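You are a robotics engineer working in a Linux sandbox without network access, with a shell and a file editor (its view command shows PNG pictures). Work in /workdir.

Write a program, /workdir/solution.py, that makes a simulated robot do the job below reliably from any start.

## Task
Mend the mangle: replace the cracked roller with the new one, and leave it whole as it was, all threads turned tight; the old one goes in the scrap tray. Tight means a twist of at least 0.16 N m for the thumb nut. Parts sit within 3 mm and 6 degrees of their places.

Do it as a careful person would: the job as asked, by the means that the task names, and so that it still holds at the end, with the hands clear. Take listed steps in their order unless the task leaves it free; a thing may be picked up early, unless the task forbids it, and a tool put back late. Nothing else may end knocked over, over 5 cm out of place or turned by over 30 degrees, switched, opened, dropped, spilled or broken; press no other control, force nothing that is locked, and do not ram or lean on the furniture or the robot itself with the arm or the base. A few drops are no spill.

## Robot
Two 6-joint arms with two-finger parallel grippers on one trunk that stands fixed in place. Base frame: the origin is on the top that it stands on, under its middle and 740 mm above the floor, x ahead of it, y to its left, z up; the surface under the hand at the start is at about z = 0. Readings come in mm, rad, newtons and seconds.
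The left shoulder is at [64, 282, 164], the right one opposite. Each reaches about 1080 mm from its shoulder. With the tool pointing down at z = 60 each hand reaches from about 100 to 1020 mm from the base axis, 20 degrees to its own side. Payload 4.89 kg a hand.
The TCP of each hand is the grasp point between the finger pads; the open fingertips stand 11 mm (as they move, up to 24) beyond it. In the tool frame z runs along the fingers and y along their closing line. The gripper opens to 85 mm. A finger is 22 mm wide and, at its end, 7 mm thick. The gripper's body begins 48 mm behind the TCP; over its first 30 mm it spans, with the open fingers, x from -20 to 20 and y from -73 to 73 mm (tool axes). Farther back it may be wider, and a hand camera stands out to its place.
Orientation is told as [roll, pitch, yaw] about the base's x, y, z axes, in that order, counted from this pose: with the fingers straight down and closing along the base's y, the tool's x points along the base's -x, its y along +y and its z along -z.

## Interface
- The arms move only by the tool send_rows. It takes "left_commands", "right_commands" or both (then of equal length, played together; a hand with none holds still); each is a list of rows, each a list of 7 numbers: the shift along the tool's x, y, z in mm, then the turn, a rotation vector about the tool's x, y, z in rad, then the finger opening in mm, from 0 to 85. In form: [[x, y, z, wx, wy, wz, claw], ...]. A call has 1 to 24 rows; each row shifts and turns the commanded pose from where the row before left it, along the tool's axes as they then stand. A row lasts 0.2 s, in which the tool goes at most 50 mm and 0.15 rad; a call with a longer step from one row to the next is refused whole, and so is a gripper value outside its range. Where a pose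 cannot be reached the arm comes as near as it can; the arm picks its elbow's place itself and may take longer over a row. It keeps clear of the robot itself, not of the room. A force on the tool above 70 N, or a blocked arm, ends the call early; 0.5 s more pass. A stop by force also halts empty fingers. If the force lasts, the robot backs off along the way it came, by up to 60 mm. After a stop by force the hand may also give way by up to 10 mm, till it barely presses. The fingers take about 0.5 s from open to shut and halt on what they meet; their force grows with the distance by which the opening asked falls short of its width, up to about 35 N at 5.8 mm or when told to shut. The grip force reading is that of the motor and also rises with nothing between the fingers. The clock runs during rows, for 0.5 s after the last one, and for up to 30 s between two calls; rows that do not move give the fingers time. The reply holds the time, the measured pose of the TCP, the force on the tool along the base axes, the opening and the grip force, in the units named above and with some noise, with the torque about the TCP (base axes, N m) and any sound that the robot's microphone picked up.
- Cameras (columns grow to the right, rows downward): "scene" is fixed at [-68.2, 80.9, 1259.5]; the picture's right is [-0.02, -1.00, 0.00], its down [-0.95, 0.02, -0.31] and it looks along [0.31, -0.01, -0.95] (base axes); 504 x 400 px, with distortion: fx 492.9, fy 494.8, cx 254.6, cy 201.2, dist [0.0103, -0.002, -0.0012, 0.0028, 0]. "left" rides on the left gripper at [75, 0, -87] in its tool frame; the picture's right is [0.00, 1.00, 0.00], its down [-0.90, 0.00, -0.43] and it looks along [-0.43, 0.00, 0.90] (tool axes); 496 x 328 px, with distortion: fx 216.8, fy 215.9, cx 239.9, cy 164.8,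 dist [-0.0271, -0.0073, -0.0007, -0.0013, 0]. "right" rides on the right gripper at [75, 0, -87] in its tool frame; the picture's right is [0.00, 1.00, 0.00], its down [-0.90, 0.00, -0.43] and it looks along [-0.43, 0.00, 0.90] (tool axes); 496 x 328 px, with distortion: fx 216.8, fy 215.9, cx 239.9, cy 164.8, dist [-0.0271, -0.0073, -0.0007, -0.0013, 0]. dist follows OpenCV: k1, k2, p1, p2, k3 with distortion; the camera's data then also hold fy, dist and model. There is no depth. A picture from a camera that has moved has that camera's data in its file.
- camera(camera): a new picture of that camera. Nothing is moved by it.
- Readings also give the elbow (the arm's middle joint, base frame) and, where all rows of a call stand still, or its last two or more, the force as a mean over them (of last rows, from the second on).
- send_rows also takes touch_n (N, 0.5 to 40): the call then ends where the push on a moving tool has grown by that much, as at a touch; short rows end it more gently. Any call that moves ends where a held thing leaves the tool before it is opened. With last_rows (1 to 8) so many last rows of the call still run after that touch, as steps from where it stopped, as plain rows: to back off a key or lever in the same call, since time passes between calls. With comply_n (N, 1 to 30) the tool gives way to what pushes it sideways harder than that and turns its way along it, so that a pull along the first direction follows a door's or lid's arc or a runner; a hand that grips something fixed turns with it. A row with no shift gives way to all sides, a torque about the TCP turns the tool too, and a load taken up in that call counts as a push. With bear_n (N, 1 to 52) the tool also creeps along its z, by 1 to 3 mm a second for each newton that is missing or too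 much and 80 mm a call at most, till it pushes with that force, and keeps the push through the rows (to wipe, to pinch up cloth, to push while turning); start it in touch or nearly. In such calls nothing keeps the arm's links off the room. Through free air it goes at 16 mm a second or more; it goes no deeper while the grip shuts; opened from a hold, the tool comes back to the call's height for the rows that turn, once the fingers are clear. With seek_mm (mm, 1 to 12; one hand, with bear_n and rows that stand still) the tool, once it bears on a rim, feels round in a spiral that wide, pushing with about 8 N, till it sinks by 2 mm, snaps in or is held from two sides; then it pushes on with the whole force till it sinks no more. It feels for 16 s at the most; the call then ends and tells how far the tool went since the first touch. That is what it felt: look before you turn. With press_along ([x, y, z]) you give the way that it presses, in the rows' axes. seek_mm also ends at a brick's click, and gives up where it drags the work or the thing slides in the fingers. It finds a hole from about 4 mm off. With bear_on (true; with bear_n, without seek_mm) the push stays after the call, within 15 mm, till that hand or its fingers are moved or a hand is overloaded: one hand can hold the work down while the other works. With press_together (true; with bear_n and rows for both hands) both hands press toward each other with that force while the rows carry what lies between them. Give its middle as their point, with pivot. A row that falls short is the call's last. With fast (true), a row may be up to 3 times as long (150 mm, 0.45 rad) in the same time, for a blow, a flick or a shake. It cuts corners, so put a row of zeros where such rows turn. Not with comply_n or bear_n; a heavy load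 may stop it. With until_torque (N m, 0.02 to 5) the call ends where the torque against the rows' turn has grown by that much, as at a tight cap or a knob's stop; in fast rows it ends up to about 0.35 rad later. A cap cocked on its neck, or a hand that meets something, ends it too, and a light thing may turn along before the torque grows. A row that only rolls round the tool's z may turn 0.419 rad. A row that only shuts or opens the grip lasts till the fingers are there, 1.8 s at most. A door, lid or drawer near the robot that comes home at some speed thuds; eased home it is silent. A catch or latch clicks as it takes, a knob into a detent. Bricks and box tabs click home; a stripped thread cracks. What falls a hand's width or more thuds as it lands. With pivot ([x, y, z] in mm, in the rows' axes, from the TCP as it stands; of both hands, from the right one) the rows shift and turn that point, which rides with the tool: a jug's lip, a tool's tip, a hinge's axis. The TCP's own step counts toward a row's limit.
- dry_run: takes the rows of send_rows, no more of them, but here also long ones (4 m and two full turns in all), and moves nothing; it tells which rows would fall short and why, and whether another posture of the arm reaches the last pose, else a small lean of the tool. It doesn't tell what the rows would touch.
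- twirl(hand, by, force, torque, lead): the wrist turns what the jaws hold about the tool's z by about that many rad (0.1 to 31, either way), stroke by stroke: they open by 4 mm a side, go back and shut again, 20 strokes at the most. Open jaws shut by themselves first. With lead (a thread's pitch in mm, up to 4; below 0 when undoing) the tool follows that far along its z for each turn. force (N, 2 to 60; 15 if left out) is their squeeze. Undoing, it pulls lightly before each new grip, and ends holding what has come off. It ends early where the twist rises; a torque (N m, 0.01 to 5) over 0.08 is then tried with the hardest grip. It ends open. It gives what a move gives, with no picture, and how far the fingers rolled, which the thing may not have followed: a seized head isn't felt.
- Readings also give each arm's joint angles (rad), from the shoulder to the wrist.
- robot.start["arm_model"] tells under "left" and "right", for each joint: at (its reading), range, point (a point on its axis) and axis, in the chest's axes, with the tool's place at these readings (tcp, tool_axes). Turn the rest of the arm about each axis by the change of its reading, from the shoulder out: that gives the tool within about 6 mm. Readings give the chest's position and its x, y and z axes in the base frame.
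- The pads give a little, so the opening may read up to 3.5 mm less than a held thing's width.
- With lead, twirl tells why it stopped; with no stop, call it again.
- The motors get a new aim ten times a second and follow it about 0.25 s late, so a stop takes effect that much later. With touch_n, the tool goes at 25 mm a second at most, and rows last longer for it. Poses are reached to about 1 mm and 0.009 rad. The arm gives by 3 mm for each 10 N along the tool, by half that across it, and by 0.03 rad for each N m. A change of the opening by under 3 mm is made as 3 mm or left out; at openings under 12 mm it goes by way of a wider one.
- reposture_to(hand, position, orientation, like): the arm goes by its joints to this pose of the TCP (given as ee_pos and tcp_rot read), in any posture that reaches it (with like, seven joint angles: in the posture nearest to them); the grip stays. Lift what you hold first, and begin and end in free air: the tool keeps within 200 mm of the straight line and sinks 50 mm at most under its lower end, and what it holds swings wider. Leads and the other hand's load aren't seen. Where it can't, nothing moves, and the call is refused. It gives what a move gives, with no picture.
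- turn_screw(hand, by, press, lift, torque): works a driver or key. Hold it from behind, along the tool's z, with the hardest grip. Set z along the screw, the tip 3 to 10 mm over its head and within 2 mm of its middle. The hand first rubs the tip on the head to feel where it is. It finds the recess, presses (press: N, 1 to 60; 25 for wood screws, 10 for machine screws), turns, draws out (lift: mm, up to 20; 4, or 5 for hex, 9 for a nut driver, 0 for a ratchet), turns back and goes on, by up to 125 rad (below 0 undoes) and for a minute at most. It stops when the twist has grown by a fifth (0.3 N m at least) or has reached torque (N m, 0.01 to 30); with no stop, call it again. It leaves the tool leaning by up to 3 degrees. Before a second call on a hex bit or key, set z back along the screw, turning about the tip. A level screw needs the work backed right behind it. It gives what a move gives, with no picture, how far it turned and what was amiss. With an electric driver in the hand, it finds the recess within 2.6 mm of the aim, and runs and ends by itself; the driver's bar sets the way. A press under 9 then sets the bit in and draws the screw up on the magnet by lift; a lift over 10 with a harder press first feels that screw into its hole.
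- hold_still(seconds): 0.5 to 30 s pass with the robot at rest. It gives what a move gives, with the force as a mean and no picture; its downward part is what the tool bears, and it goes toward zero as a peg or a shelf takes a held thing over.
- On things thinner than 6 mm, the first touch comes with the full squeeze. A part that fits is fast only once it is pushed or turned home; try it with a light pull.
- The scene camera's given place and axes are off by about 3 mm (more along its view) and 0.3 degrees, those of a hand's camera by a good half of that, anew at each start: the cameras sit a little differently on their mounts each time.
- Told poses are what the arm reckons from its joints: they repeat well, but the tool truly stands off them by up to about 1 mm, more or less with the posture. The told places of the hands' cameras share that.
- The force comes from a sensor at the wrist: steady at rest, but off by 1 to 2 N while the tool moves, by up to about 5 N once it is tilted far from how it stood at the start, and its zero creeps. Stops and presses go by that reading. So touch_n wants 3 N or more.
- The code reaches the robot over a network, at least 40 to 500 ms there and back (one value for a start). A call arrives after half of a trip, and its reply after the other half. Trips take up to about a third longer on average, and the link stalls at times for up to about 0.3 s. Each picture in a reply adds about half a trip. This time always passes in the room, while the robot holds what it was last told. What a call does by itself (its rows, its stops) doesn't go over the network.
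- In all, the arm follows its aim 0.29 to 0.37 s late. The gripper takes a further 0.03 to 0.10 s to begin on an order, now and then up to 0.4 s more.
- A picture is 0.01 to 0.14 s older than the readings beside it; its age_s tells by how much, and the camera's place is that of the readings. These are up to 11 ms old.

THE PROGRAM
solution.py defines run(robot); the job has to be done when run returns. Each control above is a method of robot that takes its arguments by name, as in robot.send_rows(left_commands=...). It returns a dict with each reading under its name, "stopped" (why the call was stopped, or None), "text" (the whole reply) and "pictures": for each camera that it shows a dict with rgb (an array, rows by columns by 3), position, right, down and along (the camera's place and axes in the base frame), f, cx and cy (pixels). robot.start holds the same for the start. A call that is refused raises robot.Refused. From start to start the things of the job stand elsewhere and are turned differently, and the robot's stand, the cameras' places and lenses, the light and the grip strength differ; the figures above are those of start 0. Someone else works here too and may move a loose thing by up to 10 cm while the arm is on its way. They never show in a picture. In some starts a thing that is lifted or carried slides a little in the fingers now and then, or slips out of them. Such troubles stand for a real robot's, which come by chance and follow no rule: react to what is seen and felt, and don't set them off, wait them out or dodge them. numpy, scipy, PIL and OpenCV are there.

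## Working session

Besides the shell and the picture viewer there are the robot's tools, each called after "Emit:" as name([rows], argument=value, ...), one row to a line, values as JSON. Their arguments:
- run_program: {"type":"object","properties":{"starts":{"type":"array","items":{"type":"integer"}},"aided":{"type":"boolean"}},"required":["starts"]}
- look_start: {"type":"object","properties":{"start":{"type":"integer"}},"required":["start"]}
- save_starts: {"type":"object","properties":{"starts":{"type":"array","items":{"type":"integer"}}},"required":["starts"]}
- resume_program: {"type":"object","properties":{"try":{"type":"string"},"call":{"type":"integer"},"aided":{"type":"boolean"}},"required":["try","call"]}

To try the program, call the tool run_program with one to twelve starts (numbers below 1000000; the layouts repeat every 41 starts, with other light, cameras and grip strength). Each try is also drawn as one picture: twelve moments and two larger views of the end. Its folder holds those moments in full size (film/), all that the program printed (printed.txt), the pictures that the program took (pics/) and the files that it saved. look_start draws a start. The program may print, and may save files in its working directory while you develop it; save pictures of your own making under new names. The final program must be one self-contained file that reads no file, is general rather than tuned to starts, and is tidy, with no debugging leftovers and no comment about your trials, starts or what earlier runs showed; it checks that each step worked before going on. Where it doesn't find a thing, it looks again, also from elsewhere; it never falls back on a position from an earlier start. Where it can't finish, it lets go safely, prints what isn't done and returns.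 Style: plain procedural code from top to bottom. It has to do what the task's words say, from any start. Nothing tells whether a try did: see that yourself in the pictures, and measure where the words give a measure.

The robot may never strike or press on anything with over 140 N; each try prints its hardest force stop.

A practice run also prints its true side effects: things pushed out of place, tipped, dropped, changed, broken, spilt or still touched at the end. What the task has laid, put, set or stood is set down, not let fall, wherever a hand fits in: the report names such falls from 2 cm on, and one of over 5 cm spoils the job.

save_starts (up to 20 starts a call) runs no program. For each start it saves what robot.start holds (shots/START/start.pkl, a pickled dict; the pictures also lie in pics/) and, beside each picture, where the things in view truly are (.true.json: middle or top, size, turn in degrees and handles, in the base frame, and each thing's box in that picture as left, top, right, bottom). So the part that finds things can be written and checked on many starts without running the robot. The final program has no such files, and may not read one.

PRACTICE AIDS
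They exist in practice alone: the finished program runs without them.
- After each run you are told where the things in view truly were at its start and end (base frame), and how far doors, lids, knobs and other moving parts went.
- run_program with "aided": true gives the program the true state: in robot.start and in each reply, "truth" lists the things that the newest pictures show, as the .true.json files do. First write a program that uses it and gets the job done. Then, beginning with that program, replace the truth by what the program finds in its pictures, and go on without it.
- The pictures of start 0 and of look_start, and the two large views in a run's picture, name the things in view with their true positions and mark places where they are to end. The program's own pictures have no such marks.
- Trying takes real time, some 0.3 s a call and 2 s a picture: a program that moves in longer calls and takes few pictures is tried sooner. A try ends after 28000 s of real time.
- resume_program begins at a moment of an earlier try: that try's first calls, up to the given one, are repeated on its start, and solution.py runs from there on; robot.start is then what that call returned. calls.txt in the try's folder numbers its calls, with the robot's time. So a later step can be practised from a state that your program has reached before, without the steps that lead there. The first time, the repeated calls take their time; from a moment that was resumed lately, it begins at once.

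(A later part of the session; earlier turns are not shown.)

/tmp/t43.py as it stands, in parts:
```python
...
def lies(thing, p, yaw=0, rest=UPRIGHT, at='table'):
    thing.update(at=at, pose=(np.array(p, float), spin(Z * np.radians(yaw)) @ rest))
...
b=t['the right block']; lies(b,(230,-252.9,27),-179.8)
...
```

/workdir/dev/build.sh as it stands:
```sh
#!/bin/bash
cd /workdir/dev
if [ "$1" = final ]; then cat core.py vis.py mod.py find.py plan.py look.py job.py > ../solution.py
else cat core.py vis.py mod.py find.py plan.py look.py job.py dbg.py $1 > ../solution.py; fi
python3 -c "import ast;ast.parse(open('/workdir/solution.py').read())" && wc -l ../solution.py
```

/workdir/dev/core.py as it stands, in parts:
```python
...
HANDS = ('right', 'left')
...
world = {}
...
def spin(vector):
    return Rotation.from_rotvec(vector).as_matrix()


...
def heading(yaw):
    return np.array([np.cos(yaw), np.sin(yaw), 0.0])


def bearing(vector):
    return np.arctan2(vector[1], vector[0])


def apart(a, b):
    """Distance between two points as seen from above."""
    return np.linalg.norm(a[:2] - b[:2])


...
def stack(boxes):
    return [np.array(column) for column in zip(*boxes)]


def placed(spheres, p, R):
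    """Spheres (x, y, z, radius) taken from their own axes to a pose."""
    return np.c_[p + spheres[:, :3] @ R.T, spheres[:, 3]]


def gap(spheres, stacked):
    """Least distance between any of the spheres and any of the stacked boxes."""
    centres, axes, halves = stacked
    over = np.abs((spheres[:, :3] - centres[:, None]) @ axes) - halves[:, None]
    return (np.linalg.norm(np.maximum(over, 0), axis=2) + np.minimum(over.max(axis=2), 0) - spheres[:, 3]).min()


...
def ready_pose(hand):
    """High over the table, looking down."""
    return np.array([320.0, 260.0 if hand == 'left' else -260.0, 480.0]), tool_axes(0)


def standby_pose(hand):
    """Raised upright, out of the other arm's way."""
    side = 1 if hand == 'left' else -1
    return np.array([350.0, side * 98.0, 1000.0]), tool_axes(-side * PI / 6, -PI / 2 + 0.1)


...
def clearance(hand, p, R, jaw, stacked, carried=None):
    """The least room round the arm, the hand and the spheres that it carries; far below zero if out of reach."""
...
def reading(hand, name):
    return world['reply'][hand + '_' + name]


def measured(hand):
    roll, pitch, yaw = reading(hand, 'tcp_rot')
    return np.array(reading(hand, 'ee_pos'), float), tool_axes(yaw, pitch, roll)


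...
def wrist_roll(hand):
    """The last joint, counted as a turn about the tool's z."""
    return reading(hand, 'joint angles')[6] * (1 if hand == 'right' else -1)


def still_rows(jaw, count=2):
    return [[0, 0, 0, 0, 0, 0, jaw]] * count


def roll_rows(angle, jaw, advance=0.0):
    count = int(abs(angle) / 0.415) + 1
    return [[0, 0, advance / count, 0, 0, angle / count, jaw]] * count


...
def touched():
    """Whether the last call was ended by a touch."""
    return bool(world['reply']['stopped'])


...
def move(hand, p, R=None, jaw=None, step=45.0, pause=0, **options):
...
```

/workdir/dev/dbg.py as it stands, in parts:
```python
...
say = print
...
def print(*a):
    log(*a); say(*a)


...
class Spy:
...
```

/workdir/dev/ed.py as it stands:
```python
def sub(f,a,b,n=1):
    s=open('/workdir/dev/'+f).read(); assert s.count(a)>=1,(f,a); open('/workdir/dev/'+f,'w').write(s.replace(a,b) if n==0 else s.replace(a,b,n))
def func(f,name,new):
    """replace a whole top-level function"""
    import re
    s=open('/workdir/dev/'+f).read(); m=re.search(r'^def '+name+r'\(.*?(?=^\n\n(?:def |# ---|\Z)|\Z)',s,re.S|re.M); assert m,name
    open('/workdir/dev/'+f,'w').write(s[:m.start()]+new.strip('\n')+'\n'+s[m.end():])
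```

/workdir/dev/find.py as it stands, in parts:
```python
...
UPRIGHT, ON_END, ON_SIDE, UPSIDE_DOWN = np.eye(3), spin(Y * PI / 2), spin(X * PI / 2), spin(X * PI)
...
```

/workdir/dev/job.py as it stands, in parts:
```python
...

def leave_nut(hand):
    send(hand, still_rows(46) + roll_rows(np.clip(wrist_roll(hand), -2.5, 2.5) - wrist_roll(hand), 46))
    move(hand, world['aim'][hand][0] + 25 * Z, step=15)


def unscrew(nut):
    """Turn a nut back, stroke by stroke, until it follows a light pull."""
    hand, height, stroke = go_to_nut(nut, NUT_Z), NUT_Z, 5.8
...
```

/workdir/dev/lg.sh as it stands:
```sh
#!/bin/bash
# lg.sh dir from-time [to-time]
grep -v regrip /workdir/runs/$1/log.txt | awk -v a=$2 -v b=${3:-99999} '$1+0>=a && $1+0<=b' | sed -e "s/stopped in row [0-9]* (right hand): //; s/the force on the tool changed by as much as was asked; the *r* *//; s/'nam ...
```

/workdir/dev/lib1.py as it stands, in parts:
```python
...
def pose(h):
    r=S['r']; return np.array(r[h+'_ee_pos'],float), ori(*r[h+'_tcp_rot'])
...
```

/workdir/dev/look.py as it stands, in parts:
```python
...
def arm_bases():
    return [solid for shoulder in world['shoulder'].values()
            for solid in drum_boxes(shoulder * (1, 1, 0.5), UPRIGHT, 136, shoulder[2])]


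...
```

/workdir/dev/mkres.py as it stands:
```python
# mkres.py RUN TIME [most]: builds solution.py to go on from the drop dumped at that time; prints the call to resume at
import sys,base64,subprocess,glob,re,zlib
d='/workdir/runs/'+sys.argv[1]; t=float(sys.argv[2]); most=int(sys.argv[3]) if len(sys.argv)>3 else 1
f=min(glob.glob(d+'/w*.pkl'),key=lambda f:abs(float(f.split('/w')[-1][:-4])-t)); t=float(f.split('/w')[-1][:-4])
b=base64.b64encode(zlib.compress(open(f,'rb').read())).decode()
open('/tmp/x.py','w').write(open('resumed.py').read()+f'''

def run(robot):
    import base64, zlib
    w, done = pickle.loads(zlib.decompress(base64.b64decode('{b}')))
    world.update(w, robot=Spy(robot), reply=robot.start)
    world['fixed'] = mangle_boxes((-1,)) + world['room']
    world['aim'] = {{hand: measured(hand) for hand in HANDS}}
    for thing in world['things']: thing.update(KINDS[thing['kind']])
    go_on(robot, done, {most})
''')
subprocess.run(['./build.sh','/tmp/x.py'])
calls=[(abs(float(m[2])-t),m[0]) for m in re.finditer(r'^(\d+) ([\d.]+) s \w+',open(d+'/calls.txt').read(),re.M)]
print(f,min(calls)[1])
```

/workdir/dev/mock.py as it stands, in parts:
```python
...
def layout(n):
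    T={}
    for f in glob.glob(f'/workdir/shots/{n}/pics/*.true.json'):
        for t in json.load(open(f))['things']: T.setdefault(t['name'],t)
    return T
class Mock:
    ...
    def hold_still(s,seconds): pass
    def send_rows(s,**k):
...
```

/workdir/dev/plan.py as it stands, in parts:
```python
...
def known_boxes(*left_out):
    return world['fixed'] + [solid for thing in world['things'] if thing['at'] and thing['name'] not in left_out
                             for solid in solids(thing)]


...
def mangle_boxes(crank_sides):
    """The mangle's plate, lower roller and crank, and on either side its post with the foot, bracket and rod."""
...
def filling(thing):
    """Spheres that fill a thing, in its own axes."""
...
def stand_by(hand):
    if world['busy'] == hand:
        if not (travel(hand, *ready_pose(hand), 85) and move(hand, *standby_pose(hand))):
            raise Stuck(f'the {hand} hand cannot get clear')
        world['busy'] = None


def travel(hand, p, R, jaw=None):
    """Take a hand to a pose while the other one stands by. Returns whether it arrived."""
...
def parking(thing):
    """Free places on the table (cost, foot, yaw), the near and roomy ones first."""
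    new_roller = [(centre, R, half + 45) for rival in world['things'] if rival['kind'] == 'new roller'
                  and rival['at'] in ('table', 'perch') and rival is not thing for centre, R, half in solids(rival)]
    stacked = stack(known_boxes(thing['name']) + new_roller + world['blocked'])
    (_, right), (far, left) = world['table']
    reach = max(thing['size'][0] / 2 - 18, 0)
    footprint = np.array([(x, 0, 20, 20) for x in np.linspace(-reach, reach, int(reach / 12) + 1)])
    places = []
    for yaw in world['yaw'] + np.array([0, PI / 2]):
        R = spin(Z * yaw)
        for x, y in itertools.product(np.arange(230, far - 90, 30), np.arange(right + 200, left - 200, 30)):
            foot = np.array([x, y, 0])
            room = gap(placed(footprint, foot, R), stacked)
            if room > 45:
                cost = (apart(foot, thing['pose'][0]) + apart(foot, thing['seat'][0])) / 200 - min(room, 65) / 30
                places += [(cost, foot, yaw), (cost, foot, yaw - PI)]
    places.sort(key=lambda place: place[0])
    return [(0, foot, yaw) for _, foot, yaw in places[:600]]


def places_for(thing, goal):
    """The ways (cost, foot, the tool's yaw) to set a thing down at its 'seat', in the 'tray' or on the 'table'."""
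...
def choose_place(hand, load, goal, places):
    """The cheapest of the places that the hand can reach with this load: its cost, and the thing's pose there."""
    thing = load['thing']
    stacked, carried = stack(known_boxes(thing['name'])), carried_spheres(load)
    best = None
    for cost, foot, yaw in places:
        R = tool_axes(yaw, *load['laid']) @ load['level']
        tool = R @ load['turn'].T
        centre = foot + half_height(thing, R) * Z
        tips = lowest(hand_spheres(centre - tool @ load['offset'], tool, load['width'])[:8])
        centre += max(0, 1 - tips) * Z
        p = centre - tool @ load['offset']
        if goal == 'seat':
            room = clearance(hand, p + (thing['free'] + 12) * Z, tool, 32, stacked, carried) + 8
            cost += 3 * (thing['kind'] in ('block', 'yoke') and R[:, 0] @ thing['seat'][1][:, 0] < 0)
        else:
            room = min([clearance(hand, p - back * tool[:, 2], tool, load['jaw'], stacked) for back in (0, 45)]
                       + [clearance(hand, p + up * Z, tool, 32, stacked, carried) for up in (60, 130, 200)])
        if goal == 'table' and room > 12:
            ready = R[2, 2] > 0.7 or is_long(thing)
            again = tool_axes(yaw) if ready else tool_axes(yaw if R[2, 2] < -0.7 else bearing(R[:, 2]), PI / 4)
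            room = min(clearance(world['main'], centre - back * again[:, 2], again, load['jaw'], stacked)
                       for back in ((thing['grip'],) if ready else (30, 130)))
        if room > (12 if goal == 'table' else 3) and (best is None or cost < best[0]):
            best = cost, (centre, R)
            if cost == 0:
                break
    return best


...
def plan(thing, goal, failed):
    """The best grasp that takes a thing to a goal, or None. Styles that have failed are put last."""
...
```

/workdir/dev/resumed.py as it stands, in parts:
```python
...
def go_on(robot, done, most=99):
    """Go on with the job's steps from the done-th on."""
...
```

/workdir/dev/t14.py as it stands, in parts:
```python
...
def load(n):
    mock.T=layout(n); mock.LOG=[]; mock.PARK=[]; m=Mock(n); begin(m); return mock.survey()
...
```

```bash
cd /workdir/dev && export OMP_NUM_THREADS=1 && python3 - <<'E'
from ed import *
sub('plan.py',"""            room = min(clearance(world['main'], centre - back * again[:, 2], again, load['jaw'], stacked)
                       for back in ((thing['grip'],) if ready else (30, 130)))
""","""            leeway = 15 * heading(bearing(centre - world['shoulder'][world['main']]))
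            room = min(clearance(world['main'], spot - back * again[:, 2], again, load['jaw'], stacked)
                       for spot in (centre - leeway, centre + leeway)
                       for back in ((thing['grip'],) if ready else (30, 130)))
""")
sub('plan.py',"            if room > 45:\n","            if room > 45 and apart(foot, thing['pose'][0]) > 40:\n")
sub('plan.py','''"""Free places on the table (cost, foot, yaw), the near and roomy ones first."""''','''"""Other free places on the table (cost, foot, yaw), the near and roomy ones first."""''')
func('core.py','send','''
def is_astray(hand, p, R):
    at, axes = measured(hand)
    return np.linalg.norm(at - p) > 12 or Rotation.from_matrix(axes.T @ R).magnitude() > 0.15


def send(hand, rows, **options):
    """Play rows and keep track of the commanded pose. Returns whether they ran to their end."""
    for first in range(0, len(rows), 24):
        part = [[float(value) for value in row] for row in rows[first:first + 24]]
        world['reply'] = world['robot'].send_rows(**{hand + '_commands': part}, **options)
        world['jaw'][hand] = part[-1][6]
        p, R = world['aim'][hand]
        for row in part:
            p, R = p + R @ row[:3], R @ spin(row[3:6])
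        if is_astray(hand, p, R) and not touched() and not options:
            world['reply'] = world['robot'].hold_still(seconds=1)
        ended = touched() or is_astray(hand, p, R)
        world['aim'][hand] = measured(hand) if ended or 'bear_n' in options else (p, R)
        if world['load'] and reading(hand, 'opening') < 8:
            raise Dropped
        if ended:
            return False
    return True
''')
E
sed -n '/^def is_astray/,/^def set_jaw/p' core.py | tail -12; grep -h "STOP {} none" ../runs/0[34]*/log.txt | cut -c1-150 | tail -12; cat > /tmp/x.py <<'E'


def run(robot):
    world.update(robot=Spy(robot), reply=robot.start)
    r = robot.start
    say(r['right_ee_pos'], r['right_tcp_rot'], r['stopped'])
    r = robot.hold_still(seconds=1)
    say(r['right_ee_pos'], r['right_tcp_rot'], r['stopped'])
E
./build.sh /tmp/x.py
```

```text
            raise Dropped
        if ended:
            return False
    return True


def touched():
    """Whether the last call was ended by a touch."""
    return bool(world['reply']['stopped'])


def set_jaw(hand, jaw):
1044   STOP {} none r [332.0, -260.2, 480.2] [-0.003, -0.002, 0.03] F[0.2, 0.4, 0.6] T[-0.02, 0.0, -0.01] op 84.7 
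1741 ../solution.py
```

Emit:
resume_program(try="043_start700016", call=459, aided=true)

```text
start 700016: the program ran to its end; ended at 1045 s after 1 calls; force stops 0; side effects: none; picture: runs/044_start700016/film.png
truly, at the start (base frame, mm): new roller middle [344.0, 265.0, 21.0], turned 155.0 degrees; bearing block middle [348.0, 150.0, 166.0], turned -90.0 degrees; bearing block middle [348.0, -50.0, 166.0], turned -90.0 degrees; yoke bar middle [347.0, 50.0, 201.0], turned -90.0 degrees; thumb nut middle [348.0, 187.0, 217.0], turned -90.0 degrees; thumb nut middle [348.0, -87.0, 217.0], turned -90.0 degrees; cracked roller middle [349.0, 50.0, 130.0], turned -90.0 degrees; scrap top [368.0, -295.0, 4.0], turned -90.0 degrees; mangle leaflet middle [620.0, 462.0, 133.0], turned -95.0 degrees; roller cradle middle [358.0, 380.0, 13.0], turned 0.0 degrees; cranked lower roller middle [348.0, 31.0, 84.0], turned to 0.0 degrees (shut 0.0, open 360.0)
truly, at the end (base frame, mm): new roller middle [348.0, 50.0, 130.0], turned -90.0 degrees; bearing block middle [348.0, 150.0, 166.0], turned -90.0 degrees; bearing block middle [348.0, -50.0, 166.0], turned -90.0 degrees; yoke bar middle [349.0, 51.0, 201.0], turned -90.0 degrees; thumb nut middle [348.0, 187.0, 217.0], turned -103.0 degrees; thumb nut middle [348.0, -87.0, 217.0], turned -143.0 degrees; cracked roller middle [368.0, -301.0, 25.0], turned -180.0 degrees; scrap top [368.0, -295.0, 4.0], turned -90.0 degrees
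truly, parts that move: cranked lower roller turns from 0 (shut) to 360 (open) degrees: 0 at the start, 0 to 0.3 on the way, 0.3 at the end
[331.9, -259.9, 480.1] [-0.002, -0.003, 0.03] None
[332.0, -259.9, 480.1] [-0.004, -0.002, 0.03] None
```

```bash
cd /workdir/dev && export OMP_NUM_THREADS=1 && cp old/v25/core.py core.py && python3 - <<'E'
from ed import *
func('job.py','leave_nut','''
def leave_nut(hand):
    unwind = np.clip(wrist_roll(hand), -2.5, 2.5) - wrist_roll(hand)
    send(hand, still_rows(46) + roll_rows(unwind, 46) + still_rows(46))
    world['aim'][hand] = measured(hand)
    move(hand, world['aim'][hand][0] + 25 * Z, step=15)
''')
sub('plan.py',"""        if not (travel(hand, *ready_pose(hand), 85) and move(hand, *standby_pose(hand))):
""","""        ready = any(travel(hand, *ready_pose(hand), 85) for _ in range(2))
        if not (ready and move(hand, *standby_pose(hand))):
""")
E
cat >> /tmp/t43.py <<'E'
g=plan(b,'table',[]); print(g['hand'], choose_place(g['hand'],g,'table',places_for(b,'table'))[1][0])
b.update(at='seat',pose=b['seat']); g=plan(b,'table',[]); print(g['hand'], choose_place(g['hand'],g,'table',places_for(b,'table'))[1][0])
E
python3 /tmp/t43.py | tail -2; for t in 700012 700013 700014 700015 700017 700018; do grep -h "twist" ../runs/043_start$t/log.txt | cut -c1-100; done | head -4; grep -n -B1 -A1 " 68[0-9]\.[0-9] s" ../runs/043_start700023/calls.txt | head -12
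```

```text
left [ 470.  -162.6   27. ]
right [ 470.  -162.6   27. ]
848   twist 0.56 r [347.9, -86.9, 235.8] [0.002, 0.002, 1.824] F[-0.4, 0.6, -0.5] T[-0.03, -0.08, 0.
1001   twist 0.58 r [347.7, 187.2, 235.6] [-0.003, 0.0, 2.323] F[-0.7, 0.9, 0.3] T[-0.11, -0.12, 0.5
877   twist 0.56 r [297.8, -136.8, 235.6] [0.002, -0.003, 1.508] F[1.6, 1.3, -0.5] T[-0.18, 0.16, 0.
1055   twist 0.59 r [297.8, 137.4, 235.2] [0.0, 0.002, 1.8] F[1.4, 0.1, -0.1] T[-0.05, 0.14, 0.59] o
303-303 678.2 s send_rows
304:304 681.8 s send_rows
305:305 683.3 s send_rows
306:306 685.0 s send_rows
307:307 686.3 s send_rows
308:308 689.4 s send_rows
309-309 690.9 s send_rows
```

```bash
cd /workdir/dev && export OMP_NUM_THREADS=1 && python3 mkres.py 043_start700023 463 9 >/dev/null && python3 - <<'E'
s=open('/tmp/x.py').read()
s=s.replace("    go_on(robot, done, 9)","""    t = {thing['name']: thing for thing in world['things']}
    lies(t['the left block'], (371.5, 313.5, 12.5), -96, ON_SIDE)
    lies(t['the cracked roller'], (368.6, -400.8, 21), 0.4); t['the new roller'].update(at='seat', pose=t['the new roller']['seat'])
    world['busy'] = 'left'; world['jaw'] = {'left': 58, 'right': 85}
    go_on(robot, 9, 9)
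    for hand in HANDS: stand_by(hand)""")
open('/tmp/x.py','w').write(s)
E
./build.sh /tmp/x.py; cat mock.py
```

```text
1800 ../solution.py
# offline planning test with a kinematic stand-in for the robot
import sys,os,json,glob,pickle,time
exec(''.join(open(f'/workdir/dev/{n}.py').read() for n in 'core vis mod find plan look job'.split()))
np.set_printoptions(suppress=True,linewidth=200,precision=0)
def layout(n):
    T={}
    for f in glob.glob(f'/workdir/shots/{n}/pics/*.true.json'):
        for t in json.load(open(f))['things']: T.setdefault(t['name'],t)
    return T
class Mock:
    class Refused(Exception): pass
    def __init__(s,n):
        s.start=pickle.load(open(f'/workdir/shots/{n}/start.pkl','rb')); world['reply']=s.start
        s.pose={h:measured(h) for h in HANDS}; s.jaw={h:85 for h in HANDS}; s.rows=0; s.width=30
    def hold_still(s,seconds): pass
    def send_rows(s,**k):
        stopped=None
        for h in HANDS:
            rows=k.get(h+'_commands')
            if not rows: continue
            p,R=s.pose[h]
            for r in rows:
                assert np.linalg.norm(r[:3])<=50 and (np.linalg.norm(r[3:6])<=0.15 or (abs(r[3])+abs(r[4])<1e-9 and abs(r[5])<0.419)),r
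                p,R=p+R@r[:3],R@spin(r[3:6]); s.rows+=1
            if k.get('touch_n') and world['load'] and p[2]<s.pose[h][0][2]-5: stopped='touch'; p=p+6*Z
            s.pose[h]=p,R; s.jaw[h]=rows[-1][6]
        out=dict(stopped=stopped,text='',t=s.rows*0.2)
        for h in HANDS:
            p,R=s.pose[h]; out[h+'_ee_pos']=p; out[h+'_tcp_rot']=Rotation.from_matrix(R@np.diag([-1.,1,-1])).as_euler('xyz')
            out[h+'_opening']=s.jaw[h] or s.width; out[h+'_wrist_force']=[0,0,0]
        return out
def tp(t): return np.array(t['centre'],float),spin(Z*np.radians(t['yaw']))
def survey():
    y=T['yoke bar']['centre']; o=np.array([round((y[0]+2)/50)*50-1.7,round(y[1]/50)*50,0.])
    world['table']=np.array([[-100,o[1]-795],[o[0]+452,o[1]+795]])
    far, left = world['table'][1]
    world['room'] += [box((far + 50, 0, 500), UPRIGHT, (100, 3000, 1000)), box((0, left + 50, 500), UPRIGHT, (3000, 100, 1000))]
    if 'mangle leaflet' in T:
        c,R=tp(T['mangle leaflet']); R=R@spin(Z*PI/2); foot=c*(1,1,0)-R@(96,0,0); width=430
        world['room']+=[box(foot+R@(70,0,131),R@spin(Y*0.46),(8,width,296)),box(foot+R@(162,0,133),R,(64,width,266)),box(foot+R@(115,0,40),R,(150,width,80))]
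    rods=[o+(0,s*ROD_V,0) for s in(-1,1)]; place_mangle(*rods,(-1,))
    rooms={hand:min(clearance(hand,on_mangle(0,v,260),tool_axes(0),46,stack(world['room'])) for v in(-ROD_V,0,ROD_V)) for hand in HANDS}
    world['main']=max(HANDS,key=lambda h:min(rooms[h],25)-(h=='left'))
    LOG.append(f"o {o[:2]} {world['main']} {rooms['right']:.0f}/{rooms['left']:.0f}")
    across, along = spin(Z * world['yaw']), spin(Z * (world['yaw'] + PI / 2))
    for side, word, rod in zip((-1, 1), ('right', 'left'), rods):
        add_thing('nut', f'the {word} nut', (np.r_[rod[:2], LOOSE_NUT_Z], across))
        add_thing('block', f'the {word} block', (on_mangle(0, side * BLOCK_V, BLOCK_Z), along * (side, side, 1)))
    add_thing('yoke', 'the yoke', (on_mangle(0, 0, YOKE_Z), along))
    old = add_thing('old roller', 'the cracked roller', (on_mangle(0, 0, ROLLER_Z), along))
    world['tray'], new = add_thing('tray', 'the scrap tray'), add_thing('new roller', 'the new roller')
    world['tray'].update(pose=(o+(20,-345,15),UPRIGHT),at='table'); new.update(pose=tp(T['new roller']),at='table',seat=old['seat'])
    cr=add_thing('cradle','the cradle'); cr.update(pose=tp(T['roller cradle']) if 'roller cradle' in T else (o+(10,330,13),UPRIGHT),at='table')
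    return {t['name']:t for t in world['things']}
def look(h): return {'x':1}
def find(t):
    t['at']=None; assert look_down_on(np.r_[t['pose'][0][:2],10],bearing(t['pose'][1][:,0])),'no viewpoint'; t['at']='table'; t['views']=[]
def find_tray(): assert look_down_on(world['tray']['pose'][0],bearing(world['tray']['pose'][1][:,1]),300),'no tray view'
def fit_thing(v,t,pose,*a): return pose,1
def check_hold(h): pass
def unscrew(n): go_to_nut(n,NUT_Z); move(world['main'],world['aim'][world['main']][0]+30*Z)
def tighten(n): unscrew(n); return 0
def print(*a):
    if 'Stopped' in a[0] or 'could not' in a[0]: LOG.append('!!!! '+a[0][:100])
_plan,_route,_release=plan,route,release
def plan(t,goal,failed):
    t0=time.time(); g=_plan(t,goal,failed); dt=time.time()-t0
    if g:
        world['robot'].width=g['width']-0.7
        e=Rotation.from_matrix(g['R']@np.diag([-1.,1,-1])).as_euler('xyz',degrees=True)
        if t['kind']=='new roller' or failed or abs(e[:2]).max()>1 or dt>2 or VERB: LOG.append(f"[{t['name'][4:]}>{goal} {g['hand'][0]} e{e} off{g['offset']} j{g['jaw']:.0f} way{g['way'][-1]} {dt:.1f}s]")
    else: LOG.append(f"[{t['name'][4:]}>{goal} none {dt:.1f}s]")
    return g
def route(h,s,g,jaw):
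    p=g[0]; t0=time.time(); r=_route(h,s,g,jaw); dt=time.time()-t0
    if r is None or len(r)>2 or dt>2: LOG.append(f"(route {h[0]} {world['aim'][h][0]}>{p} {r and len(r)} {dt:.1f}s)")
    return r
def release(h,at):
    t=world['load']['thing']; _release(h,at)
    if at=='table': PARK.append(f"{t['kind'][0]}{t['pose'][0][:2]-world['origin'][:2]}{'|' if abs(t['pose'][1][0,0])>0.7 else '-'}")
VERB=os.environ.get('V')
import builtins
if __name__=='__main__':
  for n in map(int,sys.argv[1:]):
    T=layout(n); LOG=[]; PARK=[]; m=Mock(n); t0=time.time(); run(m)
    builtins.print(n,*LOG,'park',*PARK,f'rows {m.rows} {time.time()-t0:.0f}s',flush=True)
```

Emit:
resume_program(try="043_start700023", call=306, aided=true)

```text
start 700023: the program ran to its end; ended at 1520 s after 406 calls; force stops 0; side effects: none; picture: runs/045_start700023/film.png
truly, at the start (base frame, mm): new roller middle [552.0, 116.0, 21.0], turned -81.0 degrees; bearing block middle [348.0, 50.0, 166.0], turned -90.0 degrees; bearing block middle [348.0, -150.0, 166.0], turned -90.0 degrees; yoke bar middle [347.0, -50.0, 201.0], turned -90.0 degrees; thumb nut middle [348.0, 87.0, 217.0], turned -90.0 degrees; thumb nut middle [348.0, -187.0, 217.0], turned -90.0 degrees; cracked roller middle [349.0, -50.0, 130.0], turned -90.0 degrees; scrap top [368.0, -395.0, 4.0], turned -90.0 degrees; cranked lower roller middle [348.0, -69.0, 84.0], turned to 0.0 degrees (shut 0.0, open 360.0); mangle leaflet middle [674.0, 313.0, 133.0], turned -93.0 degrees
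truly, at the end (base frame, mm): new roller middle [347.0, -49.0, 130.0], turned 90.0 degrees; bearing block middle [349.0, 50.0, 166.0], turned -90.0 degrees; bearing block middle [349.0, -150.0, 166.0], turned 90.0 degrees; yoke bar middle [349.0, -50.0, 201.0], turned -90.0 degrees; thumb nut middle [348.0, 87.0, 217.0], turned 56.0 degrees; thumb nut middle [348.0, -187.0, 217.0], turned 66.0 degrees; cracked roller middle [369.0, -401.0, 25.0], turned -179.0 degrees; scrap top [368.0, -395.0, 4.0], turned -90.0 degrees
truly, parts that move: cranked lower roller turns from 0 (shut) to 360 (open) degrees: 0 at the start, -0.1 to 0 on the way, -0.1 at the end
DROPPED the right block
DROPPED the right block
the right nut 0.57
the left nut 0.45
went on to the end
```

```bash
cd /workdir/dev && ./build.sh final && W=210 ./lg.sh 045_start700023 0 | grep -v '^[0-9]* STOP' | grep -v sight | head -60
```

```text
1628 ../solution.py
685 == bring right block seat
704 plan right block seat right [ 230.5 -253.1 51.5] [ 0. 0. -179.8] jaw 48 off [ 0. 0. 24.5] way [[0, 0, 45], [-0, 40, 45], [-0, 40, 45]] 0.1s
731 take p2 True [ 231.7 -252.7 27. ] yaw 179.8 z [0. 0. 1.] | err [0.7 0.3 0. ] tyaw -180.0 tilt 0 r [231.9, -213.2, 95.6] [-0.003, -0.004, 3.136] F[0.6, 0.2, 0.1] op 31.8 
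738 DROPPED right block r [293.7, -180, 314] [-0.002, -0.003, 0.615] F[-0.1, 0.2, 0.2] op 0.0 heard: thud
782 plan right block seat NONE 0.0s
782 plan right block table left [ 115.7 -106.5 29.8] [-19.9 43.2 -94.4] jaw 48 off [-4.7 0. 21.2] way [[0, 0, 45]] 0.3s
821 take p9 True [108.6 -96. 12. ] yaw -80.6 z [ 0.2 -1. 0. ] | err [-0.4 1. -1. ] tyaw -80.0 tilt 90 l [114.4, -105.9, 75.7] [-0.347, 0.756, -1.642] F[5.1, 1.8, -0.8] op 31.8 
839 lay_down True [500. -42.6 27. ] [-0.5 0.3 -1.4]
866 plan right block seat right [500.3 -47.2 51.5] [ 0. 0. 89.7] jaw 48 off [ 0. 0. 24.5] way [[0, 0, 45]] 0.0s
887 DROPPED right block r [500, -47.8, 96.1] [0.005, 0.005, 1.564] F[0.5, 0.6, 0.1] op 0.0 
921 plan right block seat right [500.2 -47.5 51.5] [ 0. 0. 89.1] jaw 48 off [ 0. 0. 24.5] way [[0, 0, 45]] 0.0s
943 take p16 True [500.3 -47.8 27. ] yaw 89.4 z [0. 0. 1.] | err [ 0.3 -1.8 0. ] tyaw -90.0 tilt 0 r [500, -47.5, 96.1] [-0.004, 0.005, 1.557] F[0.1, 0.3, -0.1] op 31.8 
952 hold p17 block [-0.9 -0. 25.4] tilt [0. 0. 0.] err [-1.1 -0.2 0.4]
957 fit_in True [ 0.7 0.5 -1.1]
960 == bring left block seat
994 plan left block seat NONE 0.0s
994 plan left block table left [370.6 318.5 29.5] [-14.3 0. -10. ] jaw 70 off [-0. 0. 18.] way [[0, 0, 45]] 0.9s
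1030 take p21 True [370. 314. 12.] yaw -99.7 z [-0.2 -1. 0. ] | err [ 0. 1. -6.] tyaw 90.0 tilt 78 l [371.1, 319.1, 74.1] [-0.252, 0, -0.175] F[0.4, 0.8, -0.1] op 55.3 
1045 lay_down True [500. 47.4 12. ] [-0.5 -0. -4.9]
1088 plan left block seat NONE 0.0s
1088 plan left block table right [500.5 59.7 25.1] [ 0. 45. 89.7] jaw 48 off [-1. 0. 17.5] way [[0, 0, 45]] 0.1s
1107 take p25 True [500.3 47.2 12. ] yaw 89.8 z [0. 1. 0.] | err [ 0.3 -0.8 -1. ] tyaw 90.0 tilt 90 r [500.6, 58.5, 70.4] [0.009, 0.784, 1.571] F[3, 1.1, 3.1] op 31.8 
1119 lay_down True [500. -12.6 27. ] [ 0.4 -0.4 -0.4]
1128 plan left block seat right [502. -12.7 51.5] [ 0. 0. 179.8] jaw 48 off [ 0. 0. 24.5] way [[0, 0, 45]] 0.0s
1148 take p27 True [502.4 -13. 27. ] yaw 179.7 z [0. 0. 1.] | err [ 1.4 -0. 0. ] tyaw 0.0 tilt 0 r [501.6, -13, 96.7] [0.002, 0.002, 3.14] F[0.3, 0.3, 0] op 31.8 
1155 hold p28 block [-0.8 -0. 25.9] tilt [0. 0. 0.] err [-0. -0.4 0.7]
1163 fit_in True [ 0.4 0.3 -0.8]
1166 == bring yoke seat
1171 plan yoke seat right [ 589.8 -253. 25.8] [ 0. 0. 90.] jaw 48 off [ 0. 0. 17.8] way [[0, 0, 45]] 0.0s
1190 take p30 True [ 589.6 -252.6 8. ] yaw 90.1 z [0. 0. 1.] | err [ 0.6 -0.6 0. ] tyaw -90.0 tilt 0 r [589.7, -252.9, 70.4] [0.002, 0.007, 1.573] F[0.9, -0.2, -1] op 31.8 
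1198 hold p31 yoke [ 0. 0. 20.4] tilt [-0. -0.1 0. ] err [ 0.9 -0. 0.2]
1206 fit_in True [ 0.8 -0.5 -0.4]
1209 == bring right nut seat
1215 plan right nut seat right [ 469.3 -253.4 26.5] [0. 0. 0.] jaw 45 off [ 0. 0. 18.5] way [[0, 0, 45]] 0.0s
1233 take p33 True [ 469.8 -253. 8. ] yaw -0.0 z [0. 0. 1.] | err [-0.2 -0. 0. ] tyaw 68.0 tilt 0 r [469.9, -253.3, 71.9] [-0.002, 0.007, -0.002] F[0.5, 0.4, -0.6] op 27.6 
1238 hold p34 nut [-0.4 0. 18.4] tilt [0. 0. 0.] err [0.4 0.3 0.2]
1242 fit_in True [-0. -0.1 0.4]
1354 twist 0.57 r [348, -187, 236.4] [0.002, -0.002, 1.527] F[0.8, 0.3, 0.2] op 27.6 
1357 right nut 0.57
1357 == bring left nut seat
1364 plan left nut seat right [230. 166.6 26.5] [0. 0. 0.] jaw 45 off [ 0. 0. 18.5] way [[0, 0, 45]] 0.0s
1384 take p36 True [229.8 166.8 8. ] yaw -0.0 z [0. 0. 1.] | err [-0.2 -0.2 0. ] tyaw 56.0 tilt 0 r [229.6, 166.5, 71.8] [0.004, -0.002, 0.005] F[0.3, 0.1, -0.7] op 29.0 
1389 hold p37 nut [-0.1 -0. 18.5] tilt [0. 0. 0.] err [ 0.8 -0.4 -0.9]
1397 fit_in True [-0.2 0.3 0.8]
1505 twist 0.45 r [348.3, 86.8, 235.7] [0.002, -0.002, 2.145] F[1.2, 0.4, 0.8] op 27.6 
1508 left nut 0.45
1508 went on to end
```

```bash
cd /workdir/dev && export OMP_NUM_THREADS=1 && cat > stress.py <<'E'
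# the mock with noisy places and a mover
import sys
ARGS=sys.argv[1:]; __name__='x'
exec(open('/workdir/dev/mock.py').read())
_survey,_find=survey,find
def survey():
    r=_survey()
    world['table']=world['table']+rng.uniform(-15,15,(2,2))
    d=np.r_[rng.uniform(-2,2,2),0]; world['origin']=world['origin']+d
    for t in world['things']:
        t['pose']=(t['pose'][0]+d,t['pose'][1])
        if t['seat']: t['seat']=(t['seat'][0]+d,t['seat'][1])
        if t['at']=='seat': t['pose']=t['seat']
    world['fixed']=mangle_boxes((-1,))+world['room']
    return r
def find(t):
    p,R=t['pose']
    if t['at']=='table':
        p=p+np.r_[rng.normal(0,2,2),0]; R=spin(Z*rng.normal(0,0.02))@R
        if rng.random()<0.3 and t['name'] not in MOVED and p[2]<30:
            MOVED.add(t['name'])
            for _ in range(20):
                q=p+rng.uniform(50,100)*heading(rng.uniform(0,7))
                if gap(placed(filling(t),q,R),stack(known_boxes(t['name'])+arm_bases()))>10 and q[0]>60:
                    LOG.append(f"<moved {t['name'][4:]} {q[:2]}>"); p=q; break
    t['pose']=(p,R); _find(t)
for seed in range(int(ARGS[0]),int(ARGS[1])):
    rng=np.random.default_rng(seed); MOVED=set(); n=seed%41
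    T=layout(n); LOG=[]; PARK=[]; m=Mock(n); t0=time.time()
    try: run(m)
    except AssertionError as e: LOG.append('!!!! '+str(e))
    builtins.print(seed,n,*LOG,'park',*PARK,f'rows {m.rows} {time.time()-t0:.0f}s',flush=True)
E
(python3 stress.py 0 123 > /tmp/s1.txt 2>&1 & python3 stress.py 123 246 > /tmp/s2.txt 2>&1; wait); grep -c '!!!!' /tmp/s1.txt /tmp/s2.txt; wc -l /tmp/s1.txt /tmp/s2.txt
```

```text
Still running in the background as job /tmp/bash_jobs.1000/519a8545dcbd (pid 14310).
```

```bash
cd /workdir/dev && cat /tmp/bash_jobs.1000/519a8545dcbd/stdout; grep -h '!!!!' /tmp/s1.txt /tmp/s2.txt | sed 's/park.*//' | awk '{n=length($0); print substr($0,1,36) " ... " substr($0,n>430?n-430:37)}' | head -20; echo; grep -h -o '\[[a-z ]*>[a-z]* none' /tmp/s1.txt /tmp/s2.txt | sort | uniq -c
```

```text
/tmp/s1.txt:1
/tmp/s2.txt:0
  123 /tmp/s1.txt
  123 /tmp/s2.txt
  246 total
5 5 o [248. 150.] right 81/88 [new r ... oller>seat r e[23.  0. 97.] off[-0.  0. 13.] j58 way[ 0.  0. 45.] 0.0s] <moved yoke [671. -33.]> [yoke>seat none 0.0s] [yoke>table none 0.9s] !!!! Stopped: the yoke lies where it cannot be taken. Not done: the yoke (seat), the right nut (seat), th 

     12 [left block>seat none
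      9 [left nut>seat none
     15 [new roller>seat none
     13 [right block>seat none
      7 [right nut>seat none
      5 [yoke>seat none
      1 [yoke>table none
```

```bash
cd /workdir/dev && export OMP_NUM_THREADS=1 && python3 - <<'E'
from ed import *
sub('plan.py',"""- min(room, 65) / 30
""","""- min(room, 65) / 30
                cost += max(0, x + 190 - far) / 40
""")
E
(python3 stress.py 0 50 > /tmp/s1.txt 2>&1 & python3 stress.py 300 350 > /tmp/s2.txt 2>&1; wait); grep -c '!!!!' /tmp/s1.txt /tmp/s2.txt; wc -l /tmp/s1.txt /tmp/s2.txt; grep -h -o '\[[a-z ]*>[a-z]* none' /tmp/s1.txt /tmp/s2.txt | sort | uniq -c; head -12 /tmp/s1.txt | sed 's/\] right.*park/]/' | cut -c1-140
```

```text
/tmp/s1.txt:0
/tmp/s2.txt:0
   50 /tmp/s1.txt
   50 /tmp/s2.txt
  100 total
      3 [left block>seat none
     11 [left nut>seat none
      7 [new roller>seat none
      3 [right block>seat none
      2 [right nut>seat none
0 0 o [298.  50.] n[ 140. -124.]| n[140.  86.]| y[230. -34.]- b[140. -34.]| b[ 110. -214.]| rows 1335 9s
1 1 o [ 348. -250.] n[ 182. -131.]| n[182. -11.]| y[ 212. -221.]| b[122.  79.]| b[-88. 439.]| rows 1272 11s
2 2 o [348.   0.] n[ -89. -212.]| n[151.  28.]| y[ 241. -152.]- b[ 121. -182.]| b[151. -62.]| rows 1341 8s
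3 3 o [298.   0.] n[ 143. -153.]| n[143.  57.]| y[263. -63.]- b[143. -63.]| b[ 263. -303.]| rows 1303 10s
4 4 o [248. 150.] n[ 131. -174.]| n[191. -54.]| y[281. -84.]- b[ 251. -324.]| b[ 251. -444.]| rows 1325 9s
5 5 o [248. 150.] n[ 133. -195.]| n[223. -45.]| y[ 253. -285.]- b[ 133. -105.]| b[313. -15.]- rows 1266 10s
6 6 o [348.  50.] n[ 150. -150.]| n[150.  90.]| y[ 240. -120.]- b[ -90. -210.]| b[120. 180.]| rows 1288 9s
7 7 o [348.  50.] n[ 122. -195.]| n[272. -75.]| y[ 242. -315.]- b[-118. -195.]| b[-118.  195.]| n[242. -75.]| rows 1312 11s
8 8 o [298.   0.] n[ 140. -160.]| n[140.  80.]| y[230. -40.]- b[140. -70.]| b[ 260. -280.]| rows 1394 10s
9 9 o [298.  50.] n[ 141. -123.]| n[141. 147.]| y[261.  -3.]- b[141.  -3.]| b[111. 237.]| rows 1291 10s
10 10 o [298. -50.] n[ 142. -182.]| n[142. 148.]| y[262.  -2.]- b[142. -62.]| b[142.  58.]| rows 1409 10s
11 11 o [348.  50.] n[-117. -207.]| n[153. 123.]| y[243. -87.]- b[ 123. -177.]| b[123.  33.]| rows 1272 9s
```

```bash
cd /workdir/dev && ./build.sh final && mkdir -p old/v26 && cp core.py vis.py mod.py find.py plan.py look.py job.py dbg.py old/v26/ && cp ../solution.py old/v26/final.py && ./build.sh
```

```text
1629 ../solution.py
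1732 ../solution.py
```

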